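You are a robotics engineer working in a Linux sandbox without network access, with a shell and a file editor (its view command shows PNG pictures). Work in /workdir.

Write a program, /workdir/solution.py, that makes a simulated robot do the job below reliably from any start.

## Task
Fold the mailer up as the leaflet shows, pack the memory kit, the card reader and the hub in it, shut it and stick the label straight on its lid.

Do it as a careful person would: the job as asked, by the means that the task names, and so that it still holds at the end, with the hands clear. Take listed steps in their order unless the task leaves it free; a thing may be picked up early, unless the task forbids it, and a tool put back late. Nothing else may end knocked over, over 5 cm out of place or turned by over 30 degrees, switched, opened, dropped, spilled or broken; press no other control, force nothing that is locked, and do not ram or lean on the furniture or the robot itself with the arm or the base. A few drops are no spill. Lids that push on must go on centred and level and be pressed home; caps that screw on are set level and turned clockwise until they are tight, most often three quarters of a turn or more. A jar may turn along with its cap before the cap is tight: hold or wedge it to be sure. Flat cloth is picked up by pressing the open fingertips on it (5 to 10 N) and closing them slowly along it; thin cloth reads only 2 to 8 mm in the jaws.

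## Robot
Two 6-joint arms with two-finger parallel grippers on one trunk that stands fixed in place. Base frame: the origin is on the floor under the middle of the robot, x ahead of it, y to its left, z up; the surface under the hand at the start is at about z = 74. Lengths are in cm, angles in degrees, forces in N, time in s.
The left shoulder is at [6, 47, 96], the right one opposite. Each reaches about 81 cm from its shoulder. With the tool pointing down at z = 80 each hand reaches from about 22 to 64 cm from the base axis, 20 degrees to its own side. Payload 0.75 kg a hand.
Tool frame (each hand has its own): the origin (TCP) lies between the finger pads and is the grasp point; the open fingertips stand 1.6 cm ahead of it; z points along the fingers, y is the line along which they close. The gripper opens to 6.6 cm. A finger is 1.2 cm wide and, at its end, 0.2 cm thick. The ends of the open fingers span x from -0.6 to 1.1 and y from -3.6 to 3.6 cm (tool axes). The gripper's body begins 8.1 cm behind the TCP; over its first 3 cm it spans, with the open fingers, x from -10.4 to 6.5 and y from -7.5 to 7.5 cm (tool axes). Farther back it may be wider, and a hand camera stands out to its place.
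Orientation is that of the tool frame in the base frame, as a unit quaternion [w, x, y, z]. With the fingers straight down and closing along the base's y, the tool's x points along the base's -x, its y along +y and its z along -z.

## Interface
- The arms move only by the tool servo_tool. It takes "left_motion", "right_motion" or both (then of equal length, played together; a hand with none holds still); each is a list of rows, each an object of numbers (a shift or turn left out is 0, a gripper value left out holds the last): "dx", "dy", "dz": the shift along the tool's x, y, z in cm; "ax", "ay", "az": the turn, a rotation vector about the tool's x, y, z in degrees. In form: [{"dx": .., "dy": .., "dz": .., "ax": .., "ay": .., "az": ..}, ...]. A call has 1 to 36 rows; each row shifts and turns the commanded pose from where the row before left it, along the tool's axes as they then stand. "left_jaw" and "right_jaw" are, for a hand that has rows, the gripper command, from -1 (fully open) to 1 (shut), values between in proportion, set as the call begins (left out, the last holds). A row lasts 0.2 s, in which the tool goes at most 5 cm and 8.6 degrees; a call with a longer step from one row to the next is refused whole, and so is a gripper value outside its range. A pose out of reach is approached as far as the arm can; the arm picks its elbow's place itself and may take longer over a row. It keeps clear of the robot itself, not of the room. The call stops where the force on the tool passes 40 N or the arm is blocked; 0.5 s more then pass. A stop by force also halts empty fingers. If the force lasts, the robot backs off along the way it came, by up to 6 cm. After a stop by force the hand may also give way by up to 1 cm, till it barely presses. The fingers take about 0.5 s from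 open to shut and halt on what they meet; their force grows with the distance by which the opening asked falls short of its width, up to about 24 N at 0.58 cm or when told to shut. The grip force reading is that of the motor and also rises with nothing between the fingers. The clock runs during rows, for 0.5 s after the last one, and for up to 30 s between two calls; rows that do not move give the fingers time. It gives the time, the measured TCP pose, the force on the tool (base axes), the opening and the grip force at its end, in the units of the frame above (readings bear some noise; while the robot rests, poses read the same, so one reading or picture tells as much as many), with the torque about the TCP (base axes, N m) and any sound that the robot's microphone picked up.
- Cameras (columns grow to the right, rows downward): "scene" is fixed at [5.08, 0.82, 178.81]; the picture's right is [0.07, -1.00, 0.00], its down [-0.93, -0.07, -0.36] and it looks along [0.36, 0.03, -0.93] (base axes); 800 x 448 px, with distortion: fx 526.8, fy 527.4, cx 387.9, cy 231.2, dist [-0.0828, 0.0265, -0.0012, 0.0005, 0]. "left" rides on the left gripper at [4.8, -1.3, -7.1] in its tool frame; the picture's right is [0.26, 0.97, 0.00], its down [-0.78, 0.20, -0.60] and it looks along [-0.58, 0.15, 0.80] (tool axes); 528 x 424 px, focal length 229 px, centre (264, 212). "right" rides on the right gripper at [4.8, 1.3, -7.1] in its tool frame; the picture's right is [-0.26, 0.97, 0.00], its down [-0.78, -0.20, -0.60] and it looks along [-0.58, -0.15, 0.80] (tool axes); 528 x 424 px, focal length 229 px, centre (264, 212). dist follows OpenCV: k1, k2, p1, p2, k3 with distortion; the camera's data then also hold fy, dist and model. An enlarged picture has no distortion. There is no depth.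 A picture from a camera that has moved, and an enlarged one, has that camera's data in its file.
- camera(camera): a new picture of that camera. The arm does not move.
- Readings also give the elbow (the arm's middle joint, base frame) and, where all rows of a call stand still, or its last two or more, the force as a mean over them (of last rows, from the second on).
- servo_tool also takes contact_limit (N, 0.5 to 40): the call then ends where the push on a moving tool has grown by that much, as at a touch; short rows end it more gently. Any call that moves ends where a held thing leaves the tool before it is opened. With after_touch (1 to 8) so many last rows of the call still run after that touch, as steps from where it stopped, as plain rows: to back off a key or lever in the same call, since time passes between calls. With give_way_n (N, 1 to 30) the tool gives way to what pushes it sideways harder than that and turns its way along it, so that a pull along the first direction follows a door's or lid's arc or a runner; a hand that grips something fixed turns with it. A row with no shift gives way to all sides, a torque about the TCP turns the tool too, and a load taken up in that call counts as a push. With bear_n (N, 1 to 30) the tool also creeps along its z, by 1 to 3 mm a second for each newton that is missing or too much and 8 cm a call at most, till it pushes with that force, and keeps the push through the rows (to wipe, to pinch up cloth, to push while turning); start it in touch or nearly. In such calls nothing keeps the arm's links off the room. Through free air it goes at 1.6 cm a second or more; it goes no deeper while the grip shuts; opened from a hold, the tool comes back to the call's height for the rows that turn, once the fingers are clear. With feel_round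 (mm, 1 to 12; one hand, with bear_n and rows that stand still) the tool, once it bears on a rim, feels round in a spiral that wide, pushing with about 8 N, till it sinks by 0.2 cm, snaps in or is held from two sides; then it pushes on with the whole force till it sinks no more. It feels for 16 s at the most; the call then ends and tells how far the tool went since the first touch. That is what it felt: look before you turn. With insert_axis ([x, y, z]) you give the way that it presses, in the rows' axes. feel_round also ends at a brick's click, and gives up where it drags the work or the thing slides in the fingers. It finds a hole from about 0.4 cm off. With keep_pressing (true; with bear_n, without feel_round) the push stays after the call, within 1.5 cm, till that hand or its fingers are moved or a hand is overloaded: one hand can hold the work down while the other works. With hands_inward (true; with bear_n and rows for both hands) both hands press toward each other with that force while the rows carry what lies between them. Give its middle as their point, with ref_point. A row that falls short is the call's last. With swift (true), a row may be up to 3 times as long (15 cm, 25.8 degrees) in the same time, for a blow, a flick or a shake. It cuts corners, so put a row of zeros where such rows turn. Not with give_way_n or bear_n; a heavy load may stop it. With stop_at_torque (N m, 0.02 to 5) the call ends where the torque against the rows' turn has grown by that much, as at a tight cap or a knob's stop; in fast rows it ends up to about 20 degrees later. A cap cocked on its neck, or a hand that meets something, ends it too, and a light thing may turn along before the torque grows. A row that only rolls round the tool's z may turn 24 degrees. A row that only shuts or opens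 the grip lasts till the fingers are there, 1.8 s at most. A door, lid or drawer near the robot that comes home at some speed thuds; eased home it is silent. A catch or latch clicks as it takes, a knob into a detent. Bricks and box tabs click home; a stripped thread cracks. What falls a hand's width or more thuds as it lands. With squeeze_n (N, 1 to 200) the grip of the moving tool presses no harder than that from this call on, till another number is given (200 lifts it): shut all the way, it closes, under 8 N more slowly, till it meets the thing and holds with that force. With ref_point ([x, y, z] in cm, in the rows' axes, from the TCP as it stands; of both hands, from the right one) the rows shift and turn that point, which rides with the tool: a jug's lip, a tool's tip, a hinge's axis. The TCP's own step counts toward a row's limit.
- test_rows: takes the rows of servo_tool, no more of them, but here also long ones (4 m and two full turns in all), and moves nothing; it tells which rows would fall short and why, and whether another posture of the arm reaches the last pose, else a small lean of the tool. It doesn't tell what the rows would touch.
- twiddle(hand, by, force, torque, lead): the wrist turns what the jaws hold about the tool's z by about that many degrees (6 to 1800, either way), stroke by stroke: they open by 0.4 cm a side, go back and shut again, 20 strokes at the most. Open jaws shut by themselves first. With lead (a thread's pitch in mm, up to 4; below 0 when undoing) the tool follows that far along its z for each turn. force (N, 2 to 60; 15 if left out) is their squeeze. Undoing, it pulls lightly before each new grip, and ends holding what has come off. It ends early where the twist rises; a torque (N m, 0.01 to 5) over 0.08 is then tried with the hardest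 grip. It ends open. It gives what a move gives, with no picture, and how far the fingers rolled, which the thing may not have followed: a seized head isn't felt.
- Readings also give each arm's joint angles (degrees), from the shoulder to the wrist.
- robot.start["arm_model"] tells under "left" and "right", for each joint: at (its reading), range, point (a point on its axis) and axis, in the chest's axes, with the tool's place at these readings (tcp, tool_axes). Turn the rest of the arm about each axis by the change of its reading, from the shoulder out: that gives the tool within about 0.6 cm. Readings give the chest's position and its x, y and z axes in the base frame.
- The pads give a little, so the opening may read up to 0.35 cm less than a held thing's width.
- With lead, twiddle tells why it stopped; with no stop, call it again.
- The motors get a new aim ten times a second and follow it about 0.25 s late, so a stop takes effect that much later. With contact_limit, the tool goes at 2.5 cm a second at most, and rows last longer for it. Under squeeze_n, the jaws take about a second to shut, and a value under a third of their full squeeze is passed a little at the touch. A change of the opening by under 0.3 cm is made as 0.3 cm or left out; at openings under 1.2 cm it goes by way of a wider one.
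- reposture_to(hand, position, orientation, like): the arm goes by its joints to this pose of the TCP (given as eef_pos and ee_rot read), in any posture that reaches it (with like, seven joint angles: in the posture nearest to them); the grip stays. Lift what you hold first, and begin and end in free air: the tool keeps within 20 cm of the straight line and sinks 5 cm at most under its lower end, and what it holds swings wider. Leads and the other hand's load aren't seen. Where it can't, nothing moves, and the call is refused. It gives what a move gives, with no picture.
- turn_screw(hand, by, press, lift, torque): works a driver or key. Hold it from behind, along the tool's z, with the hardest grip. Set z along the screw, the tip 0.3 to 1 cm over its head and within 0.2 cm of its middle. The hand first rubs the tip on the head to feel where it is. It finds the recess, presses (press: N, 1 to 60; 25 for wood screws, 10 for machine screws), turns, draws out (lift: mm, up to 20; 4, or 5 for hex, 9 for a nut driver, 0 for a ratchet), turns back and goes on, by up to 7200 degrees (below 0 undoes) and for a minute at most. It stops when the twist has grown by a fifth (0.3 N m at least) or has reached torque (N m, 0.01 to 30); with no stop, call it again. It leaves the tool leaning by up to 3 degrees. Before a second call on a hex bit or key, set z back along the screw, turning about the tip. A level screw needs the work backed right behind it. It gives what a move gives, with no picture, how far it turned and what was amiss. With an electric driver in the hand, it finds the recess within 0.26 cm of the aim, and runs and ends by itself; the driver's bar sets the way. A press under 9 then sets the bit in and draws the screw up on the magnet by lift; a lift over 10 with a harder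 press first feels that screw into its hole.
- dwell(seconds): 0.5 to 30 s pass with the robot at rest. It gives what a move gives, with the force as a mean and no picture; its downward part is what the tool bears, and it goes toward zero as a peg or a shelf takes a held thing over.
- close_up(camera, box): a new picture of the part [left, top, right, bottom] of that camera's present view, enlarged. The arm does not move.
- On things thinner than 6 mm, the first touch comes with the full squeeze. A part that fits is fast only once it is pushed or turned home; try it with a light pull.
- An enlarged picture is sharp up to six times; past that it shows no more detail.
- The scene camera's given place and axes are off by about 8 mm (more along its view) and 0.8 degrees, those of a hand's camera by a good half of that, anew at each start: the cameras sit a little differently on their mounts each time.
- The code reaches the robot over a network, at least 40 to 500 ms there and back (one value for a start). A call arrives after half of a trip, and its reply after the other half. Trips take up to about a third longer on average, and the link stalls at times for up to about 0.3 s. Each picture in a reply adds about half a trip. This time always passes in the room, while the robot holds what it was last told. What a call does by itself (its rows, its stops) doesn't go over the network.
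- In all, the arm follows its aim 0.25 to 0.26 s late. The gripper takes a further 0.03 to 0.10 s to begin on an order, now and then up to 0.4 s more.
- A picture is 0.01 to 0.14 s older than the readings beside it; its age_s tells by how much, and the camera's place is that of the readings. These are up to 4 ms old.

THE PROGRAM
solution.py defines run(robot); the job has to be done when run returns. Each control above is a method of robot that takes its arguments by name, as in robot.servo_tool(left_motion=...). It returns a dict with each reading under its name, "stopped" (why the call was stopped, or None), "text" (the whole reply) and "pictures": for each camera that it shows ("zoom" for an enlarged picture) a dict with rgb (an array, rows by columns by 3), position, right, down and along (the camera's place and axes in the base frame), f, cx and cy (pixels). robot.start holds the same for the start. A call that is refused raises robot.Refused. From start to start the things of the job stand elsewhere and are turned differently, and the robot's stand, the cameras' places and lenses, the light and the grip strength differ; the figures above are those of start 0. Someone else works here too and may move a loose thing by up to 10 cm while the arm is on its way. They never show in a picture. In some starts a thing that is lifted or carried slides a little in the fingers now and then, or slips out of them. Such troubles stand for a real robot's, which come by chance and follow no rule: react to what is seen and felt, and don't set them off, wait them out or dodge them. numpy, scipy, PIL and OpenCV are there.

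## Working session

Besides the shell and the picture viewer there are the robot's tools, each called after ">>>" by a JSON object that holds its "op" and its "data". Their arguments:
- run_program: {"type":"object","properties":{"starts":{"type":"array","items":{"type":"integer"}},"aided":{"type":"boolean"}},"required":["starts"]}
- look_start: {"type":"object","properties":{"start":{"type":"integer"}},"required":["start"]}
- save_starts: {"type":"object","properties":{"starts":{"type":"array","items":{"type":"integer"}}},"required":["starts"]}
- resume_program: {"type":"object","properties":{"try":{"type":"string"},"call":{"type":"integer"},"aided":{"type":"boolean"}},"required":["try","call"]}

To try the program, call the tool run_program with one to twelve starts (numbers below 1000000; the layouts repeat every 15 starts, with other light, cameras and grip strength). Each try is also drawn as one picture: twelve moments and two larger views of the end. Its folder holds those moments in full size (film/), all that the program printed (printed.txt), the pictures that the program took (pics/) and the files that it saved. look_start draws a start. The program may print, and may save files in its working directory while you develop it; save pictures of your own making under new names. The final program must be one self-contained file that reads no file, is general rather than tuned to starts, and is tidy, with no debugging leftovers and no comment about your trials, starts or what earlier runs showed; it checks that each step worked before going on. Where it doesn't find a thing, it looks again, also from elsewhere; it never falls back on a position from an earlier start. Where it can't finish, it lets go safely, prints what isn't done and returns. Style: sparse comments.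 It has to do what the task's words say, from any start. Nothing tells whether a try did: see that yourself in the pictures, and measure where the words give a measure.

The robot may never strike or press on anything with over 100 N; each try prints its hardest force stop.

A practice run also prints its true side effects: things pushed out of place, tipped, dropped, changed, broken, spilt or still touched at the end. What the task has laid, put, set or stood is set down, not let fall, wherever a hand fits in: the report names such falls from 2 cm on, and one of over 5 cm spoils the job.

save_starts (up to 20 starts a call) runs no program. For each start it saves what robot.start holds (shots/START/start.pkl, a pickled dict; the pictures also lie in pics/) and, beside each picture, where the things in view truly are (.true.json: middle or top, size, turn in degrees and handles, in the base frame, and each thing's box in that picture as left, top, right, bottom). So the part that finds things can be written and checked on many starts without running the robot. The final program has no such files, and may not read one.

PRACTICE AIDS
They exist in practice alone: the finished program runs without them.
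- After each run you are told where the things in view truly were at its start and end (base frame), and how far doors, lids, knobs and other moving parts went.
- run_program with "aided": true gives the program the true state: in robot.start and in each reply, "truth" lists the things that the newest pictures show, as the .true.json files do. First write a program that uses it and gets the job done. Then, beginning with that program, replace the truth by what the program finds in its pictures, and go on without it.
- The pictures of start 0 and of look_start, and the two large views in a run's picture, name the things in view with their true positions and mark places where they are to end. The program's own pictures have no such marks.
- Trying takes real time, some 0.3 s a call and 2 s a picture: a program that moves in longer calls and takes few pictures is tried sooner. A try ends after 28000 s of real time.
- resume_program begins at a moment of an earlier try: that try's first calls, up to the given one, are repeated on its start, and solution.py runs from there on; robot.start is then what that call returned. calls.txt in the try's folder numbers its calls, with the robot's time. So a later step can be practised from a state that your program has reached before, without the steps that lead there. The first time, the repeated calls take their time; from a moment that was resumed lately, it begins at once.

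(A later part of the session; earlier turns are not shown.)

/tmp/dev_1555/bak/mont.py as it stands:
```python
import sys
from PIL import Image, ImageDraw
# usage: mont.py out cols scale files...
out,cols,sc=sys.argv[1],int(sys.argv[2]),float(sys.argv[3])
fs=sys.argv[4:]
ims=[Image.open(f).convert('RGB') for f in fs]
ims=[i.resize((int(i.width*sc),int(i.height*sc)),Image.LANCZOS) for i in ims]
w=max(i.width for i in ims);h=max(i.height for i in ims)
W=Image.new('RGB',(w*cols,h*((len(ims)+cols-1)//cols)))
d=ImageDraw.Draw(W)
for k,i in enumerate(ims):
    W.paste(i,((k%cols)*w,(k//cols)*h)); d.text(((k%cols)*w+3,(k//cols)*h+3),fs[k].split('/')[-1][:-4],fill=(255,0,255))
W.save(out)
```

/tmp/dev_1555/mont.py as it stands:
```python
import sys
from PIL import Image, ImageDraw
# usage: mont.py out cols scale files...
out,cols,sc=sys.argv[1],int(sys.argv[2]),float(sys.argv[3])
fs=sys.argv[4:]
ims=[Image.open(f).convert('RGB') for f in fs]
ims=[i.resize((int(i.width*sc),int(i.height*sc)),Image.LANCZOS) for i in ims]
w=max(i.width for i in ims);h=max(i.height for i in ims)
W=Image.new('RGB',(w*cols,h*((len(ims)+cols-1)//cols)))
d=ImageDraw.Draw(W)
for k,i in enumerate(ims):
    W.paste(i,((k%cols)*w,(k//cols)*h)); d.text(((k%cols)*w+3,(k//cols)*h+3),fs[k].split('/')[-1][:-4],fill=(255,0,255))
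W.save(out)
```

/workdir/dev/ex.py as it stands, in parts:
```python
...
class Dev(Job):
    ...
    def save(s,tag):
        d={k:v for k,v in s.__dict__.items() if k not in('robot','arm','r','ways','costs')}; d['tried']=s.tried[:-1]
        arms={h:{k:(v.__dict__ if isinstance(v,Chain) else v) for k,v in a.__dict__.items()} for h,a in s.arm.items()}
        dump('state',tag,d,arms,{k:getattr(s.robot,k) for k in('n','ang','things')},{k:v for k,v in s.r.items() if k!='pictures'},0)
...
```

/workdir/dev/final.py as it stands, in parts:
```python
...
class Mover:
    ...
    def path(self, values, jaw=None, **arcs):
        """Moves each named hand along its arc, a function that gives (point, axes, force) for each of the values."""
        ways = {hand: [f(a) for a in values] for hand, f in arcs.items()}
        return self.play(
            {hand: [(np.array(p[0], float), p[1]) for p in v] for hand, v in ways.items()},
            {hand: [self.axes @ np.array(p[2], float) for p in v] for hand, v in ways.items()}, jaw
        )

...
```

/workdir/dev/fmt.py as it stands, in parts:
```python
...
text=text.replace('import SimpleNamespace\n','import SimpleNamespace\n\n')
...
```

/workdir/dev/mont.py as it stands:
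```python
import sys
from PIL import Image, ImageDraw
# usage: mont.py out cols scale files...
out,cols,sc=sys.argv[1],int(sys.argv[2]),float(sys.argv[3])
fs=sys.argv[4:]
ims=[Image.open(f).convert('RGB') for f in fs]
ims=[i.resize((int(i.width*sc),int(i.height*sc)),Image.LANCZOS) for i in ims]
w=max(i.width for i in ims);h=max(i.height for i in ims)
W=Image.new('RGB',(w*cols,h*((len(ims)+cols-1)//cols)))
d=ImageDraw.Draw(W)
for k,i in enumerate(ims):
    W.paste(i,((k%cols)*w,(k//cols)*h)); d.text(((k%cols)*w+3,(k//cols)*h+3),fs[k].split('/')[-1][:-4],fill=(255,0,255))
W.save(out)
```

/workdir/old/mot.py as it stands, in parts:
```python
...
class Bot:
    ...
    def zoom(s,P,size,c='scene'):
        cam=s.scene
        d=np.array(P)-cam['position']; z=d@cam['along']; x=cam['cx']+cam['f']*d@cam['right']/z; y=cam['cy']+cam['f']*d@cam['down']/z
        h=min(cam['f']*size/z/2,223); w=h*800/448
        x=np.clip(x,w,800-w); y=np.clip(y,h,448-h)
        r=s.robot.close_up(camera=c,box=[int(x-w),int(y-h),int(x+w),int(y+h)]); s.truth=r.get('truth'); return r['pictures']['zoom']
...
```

```bash
cd /workdir; cmp solution.py dev/final_v4.py && echo same; for d in runs/152_start*; do echo "$d: $(cat $d/printed.txt | tr '\n' ' ')"; done; cat dev/ends.py; python dev/ends.py 152; python -c "
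from PIL import Image; print(Image.open('/tmp/ends.png').size)"
```

```text
same
runs/152_start231: 
runs/152_start232: 
runs/152_start233: 
runs/152_start234: 
runs/152_start235: 
runs/152_start236: 
runs/152_start237: 
runs/152_start238: 
runs/152_start239: 
runs/152_start240: 
runs/152_start241: 
runs/152_start242: 
import glob,os,subprocess,sys
from PIL import Image
out=[]
for d in sorted(glob.glob('/workdir/runs/%s_*'%sys.argv[1])):
    if 'Stopped' in open(d+'/printed.txt').read(): continue
    fs=sorted(glob.glob(d+'/pics/*.png'),key=lambda f:int(os.path.basename(f).split('_')[0]))
    k=[os.path.basename(f).split('_')[1][:-4] for f in fs]
    i=[i for i in range(len(k)-4) if k[i:i+5]==['left','left','left','right','zoom']][-1]
    W=Image.new('RGB',(620,300)); W.paste(Image.open(fs[i+1]).crop((150,0,430,300)),(0,0)); W.paste(Image.open(fs[-4]).crop((0,0,340,300)),(280,0))
    W.save('/tmp/%s.png'%d[-3:]); out.append('/tmp/%s.png'%d[-3:])
subprocess.run(['python','/workdir/dev/mont.py','/tmp/ends.png','3','0.75']+out)
(1395, 900)
```

View /tmp/ends.png

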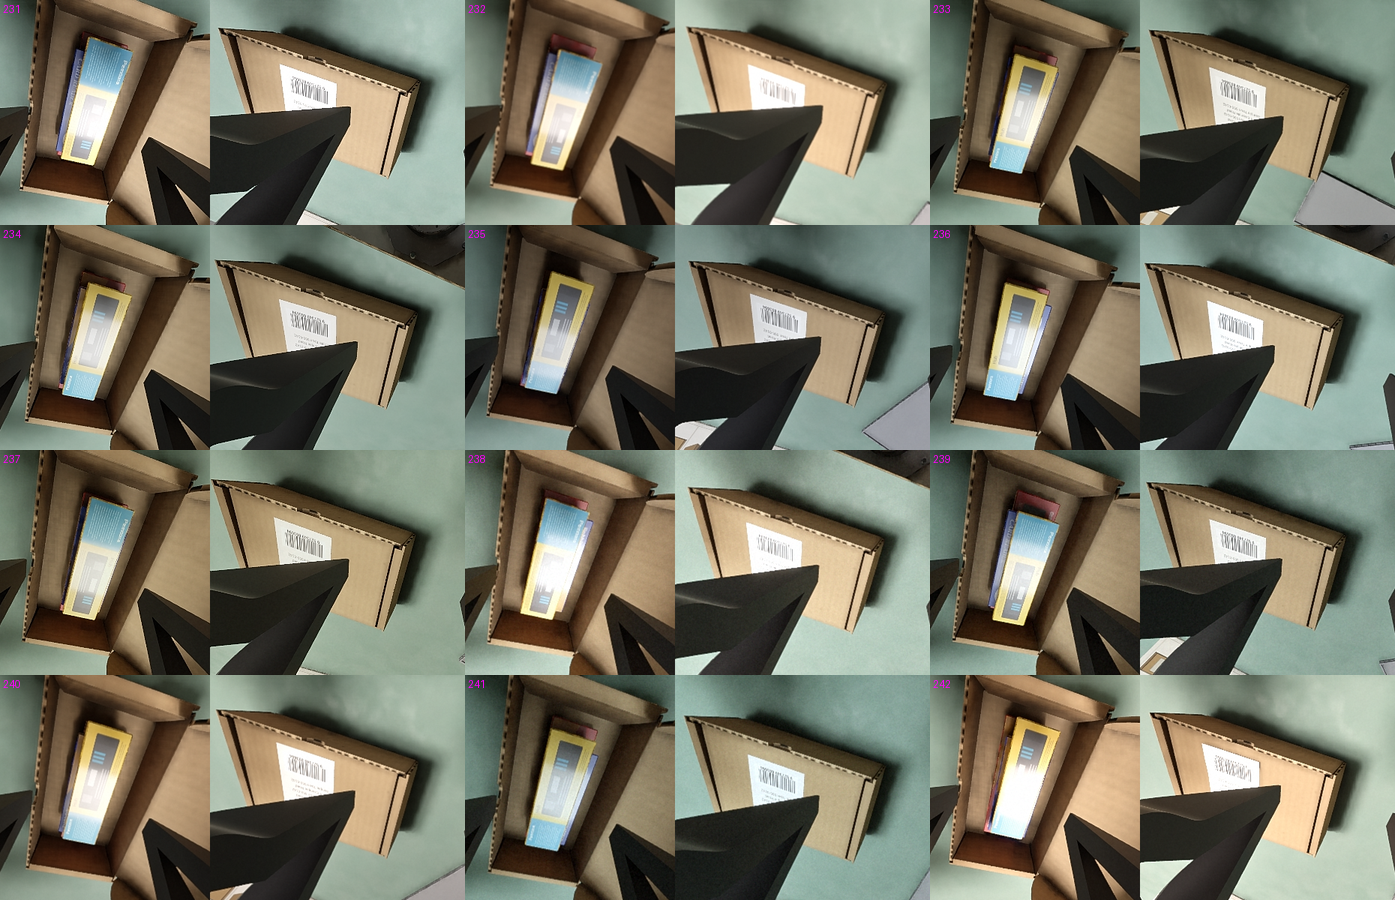

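```bash
cd /workdir && python - <<'E'
import glob,os
from PIL import Image,ImageDraw
ds=sorted(glob.glob('runs/152_start*')); print(sorted(os.listdir(ds[4]+'/film'))[-1], Image.open(ds[0]+'/film.png').size)
W=Image.new('RGB',(1440,4*270))
for n,d in enumerate(ds):
    f=sorted(glob.glob(d+'/film/*.png'))[-1]; im=Image.open(f).convert('RGB').resize((480,270)); ImageDraw.Draw(im).text((4,4),d[-3:],fill=(255,0,255)); W.paste(im,(n%3*480,n//3*270))
W.save('/tmp/last.png')
W=Image.new('RGB',(1440,3*300))
for n,d in enumerate(ds):
    fs=sorted(glob.glob(d+'/pics/*zoom.png'),key=lambda f:int(os.path.basename(f).split('_')[0])); im=Image.open(fs[-1]).convert('RGB'); w,h=im.size
    im=im.crop((w//2-int(h*.54),int(h*.1),w//2+int(h*.54),h)).resize((360,300)); ImageDraw.Draw(im).text((4,4),d[-3:],fill=(255,0,255)); W.paste(im,(n%4*360,n//4*300))
W.save('/tmp/zoom.png')
E
```

```text
11_1345s.png (1280, 1000)
```

View /tmp/last.png

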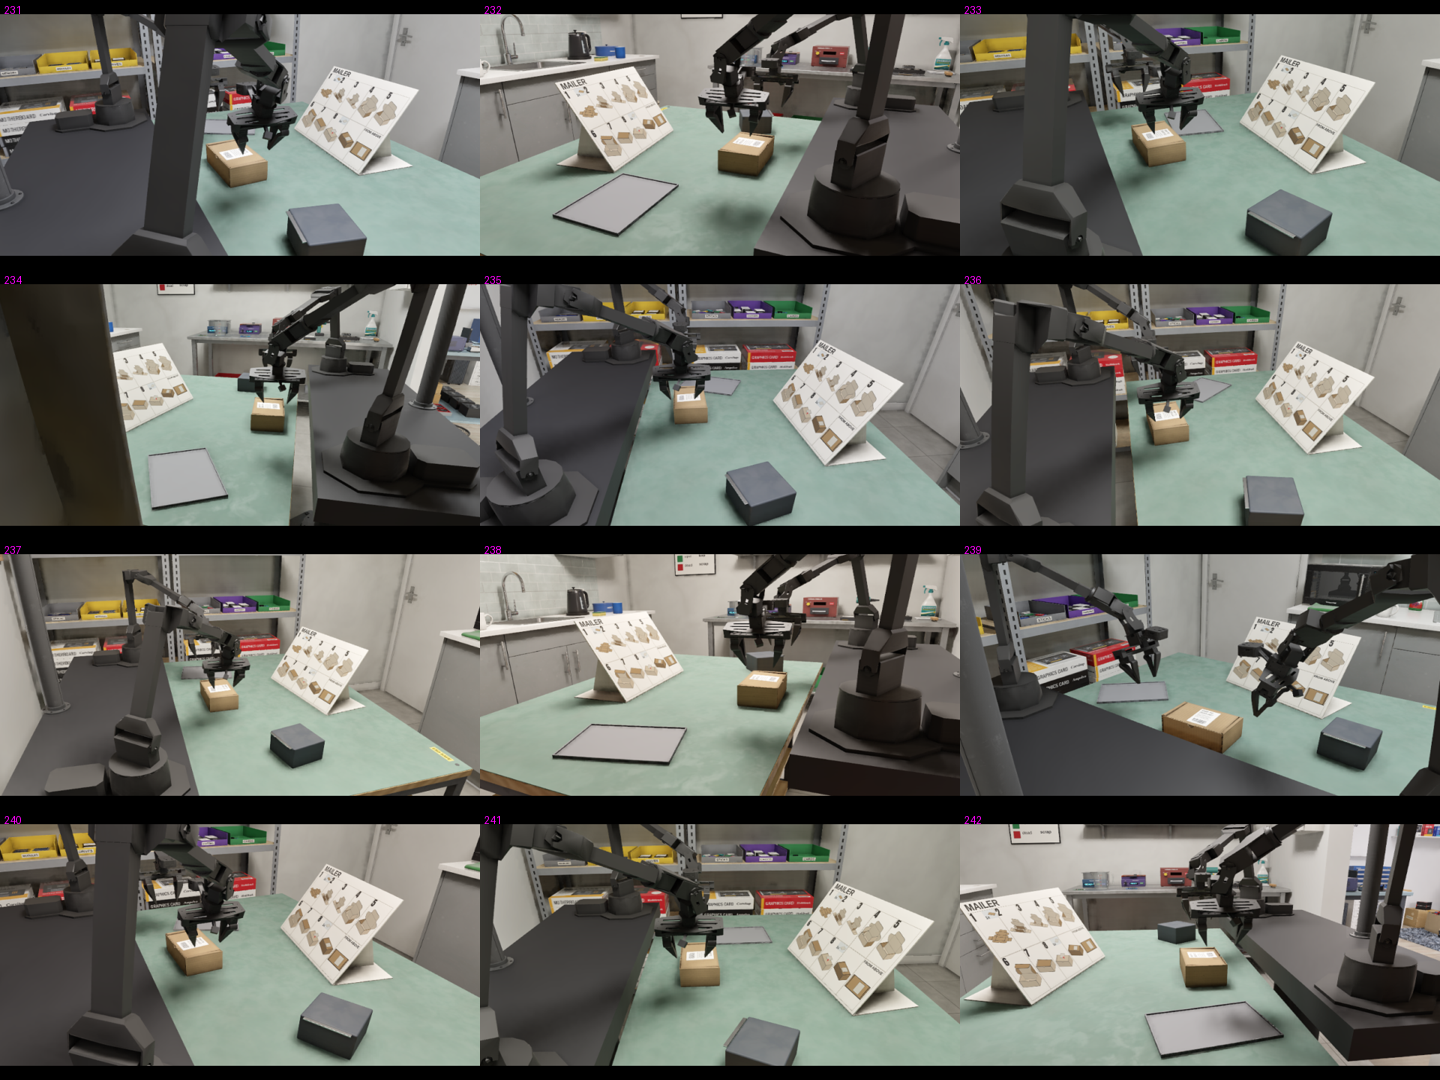

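View /tmp/zoom.png

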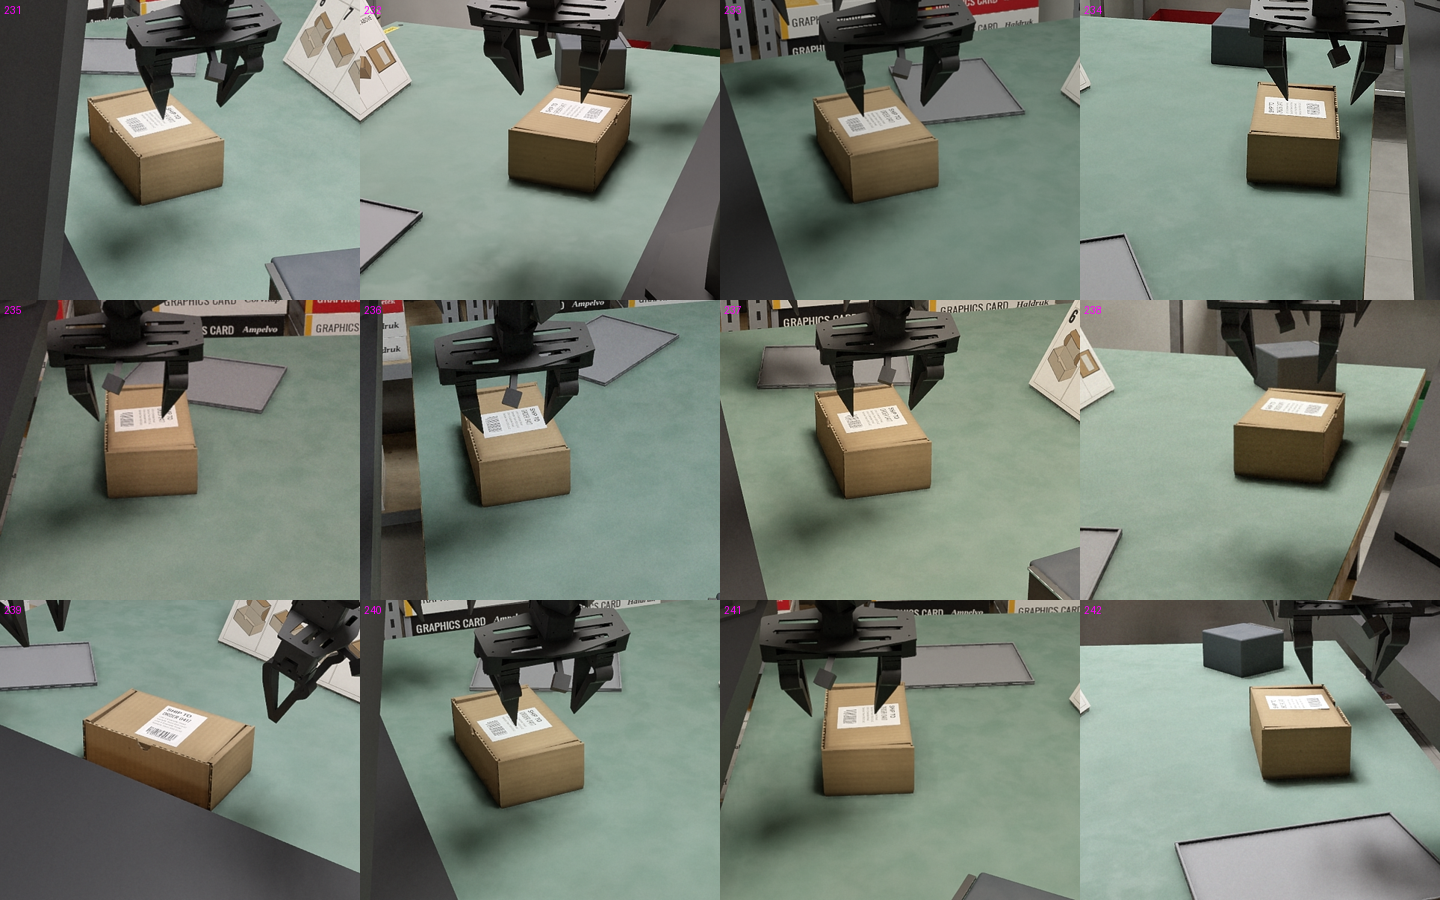

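```bash
cd /workdir && cmp solution.py dev/final_v4.py && echo "solution.py is the version of run 152"; grep -nE "^(import|from) " solution.py; grep -nE "open\(|pickle|truth|imwrite|\.save\(|/workdir|TODO|DEBUG" solution.py || echo "no file access, truth or debug leftovers"; grep -n "print(" solution.py; grep -c "#" solution.py; tail -18 solution.py
```

```text
solution.py is the version of run 152
8:import copy
9:import re
10:from functools import lru_cache, partial
11:from types import SimpleNamespace
13:import cv2
14:import numpy as np
15:from scipy.optimize import least_squares
16:from scipy.spatial.transform import Rotation
no file access, truth or debug leftovers
1480:            print(f'The {hand} side wall stands, but its tabs were not both heard to click.')
2397:        print(f'Stopped: {trouble}.')
2398:        print('Not done:', ', '.join(step.name for step in job.undone()))
2402:            print(f'The hands could not be taken away: {refusal}')
7
    Step(
        'sticking the label on', Job.stick_label, [LED_BY['right']], lambda job: job.labelled, tries=3,
        rehearsed=Folder.lay_label, move_cost=3
    )
]


def run(robot):
    job = Job(robot)
    try:
        job.work()
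    except Exception as trouble:
        print(f'Stopped: {trouble}.')
        print('Not done:', ', '.join(step.name for step in job.undone()))
        try:
            job.let_go()
        except robot.Refused as refusal:
            print(f'The hands could not be taken away: {refusal}')
```

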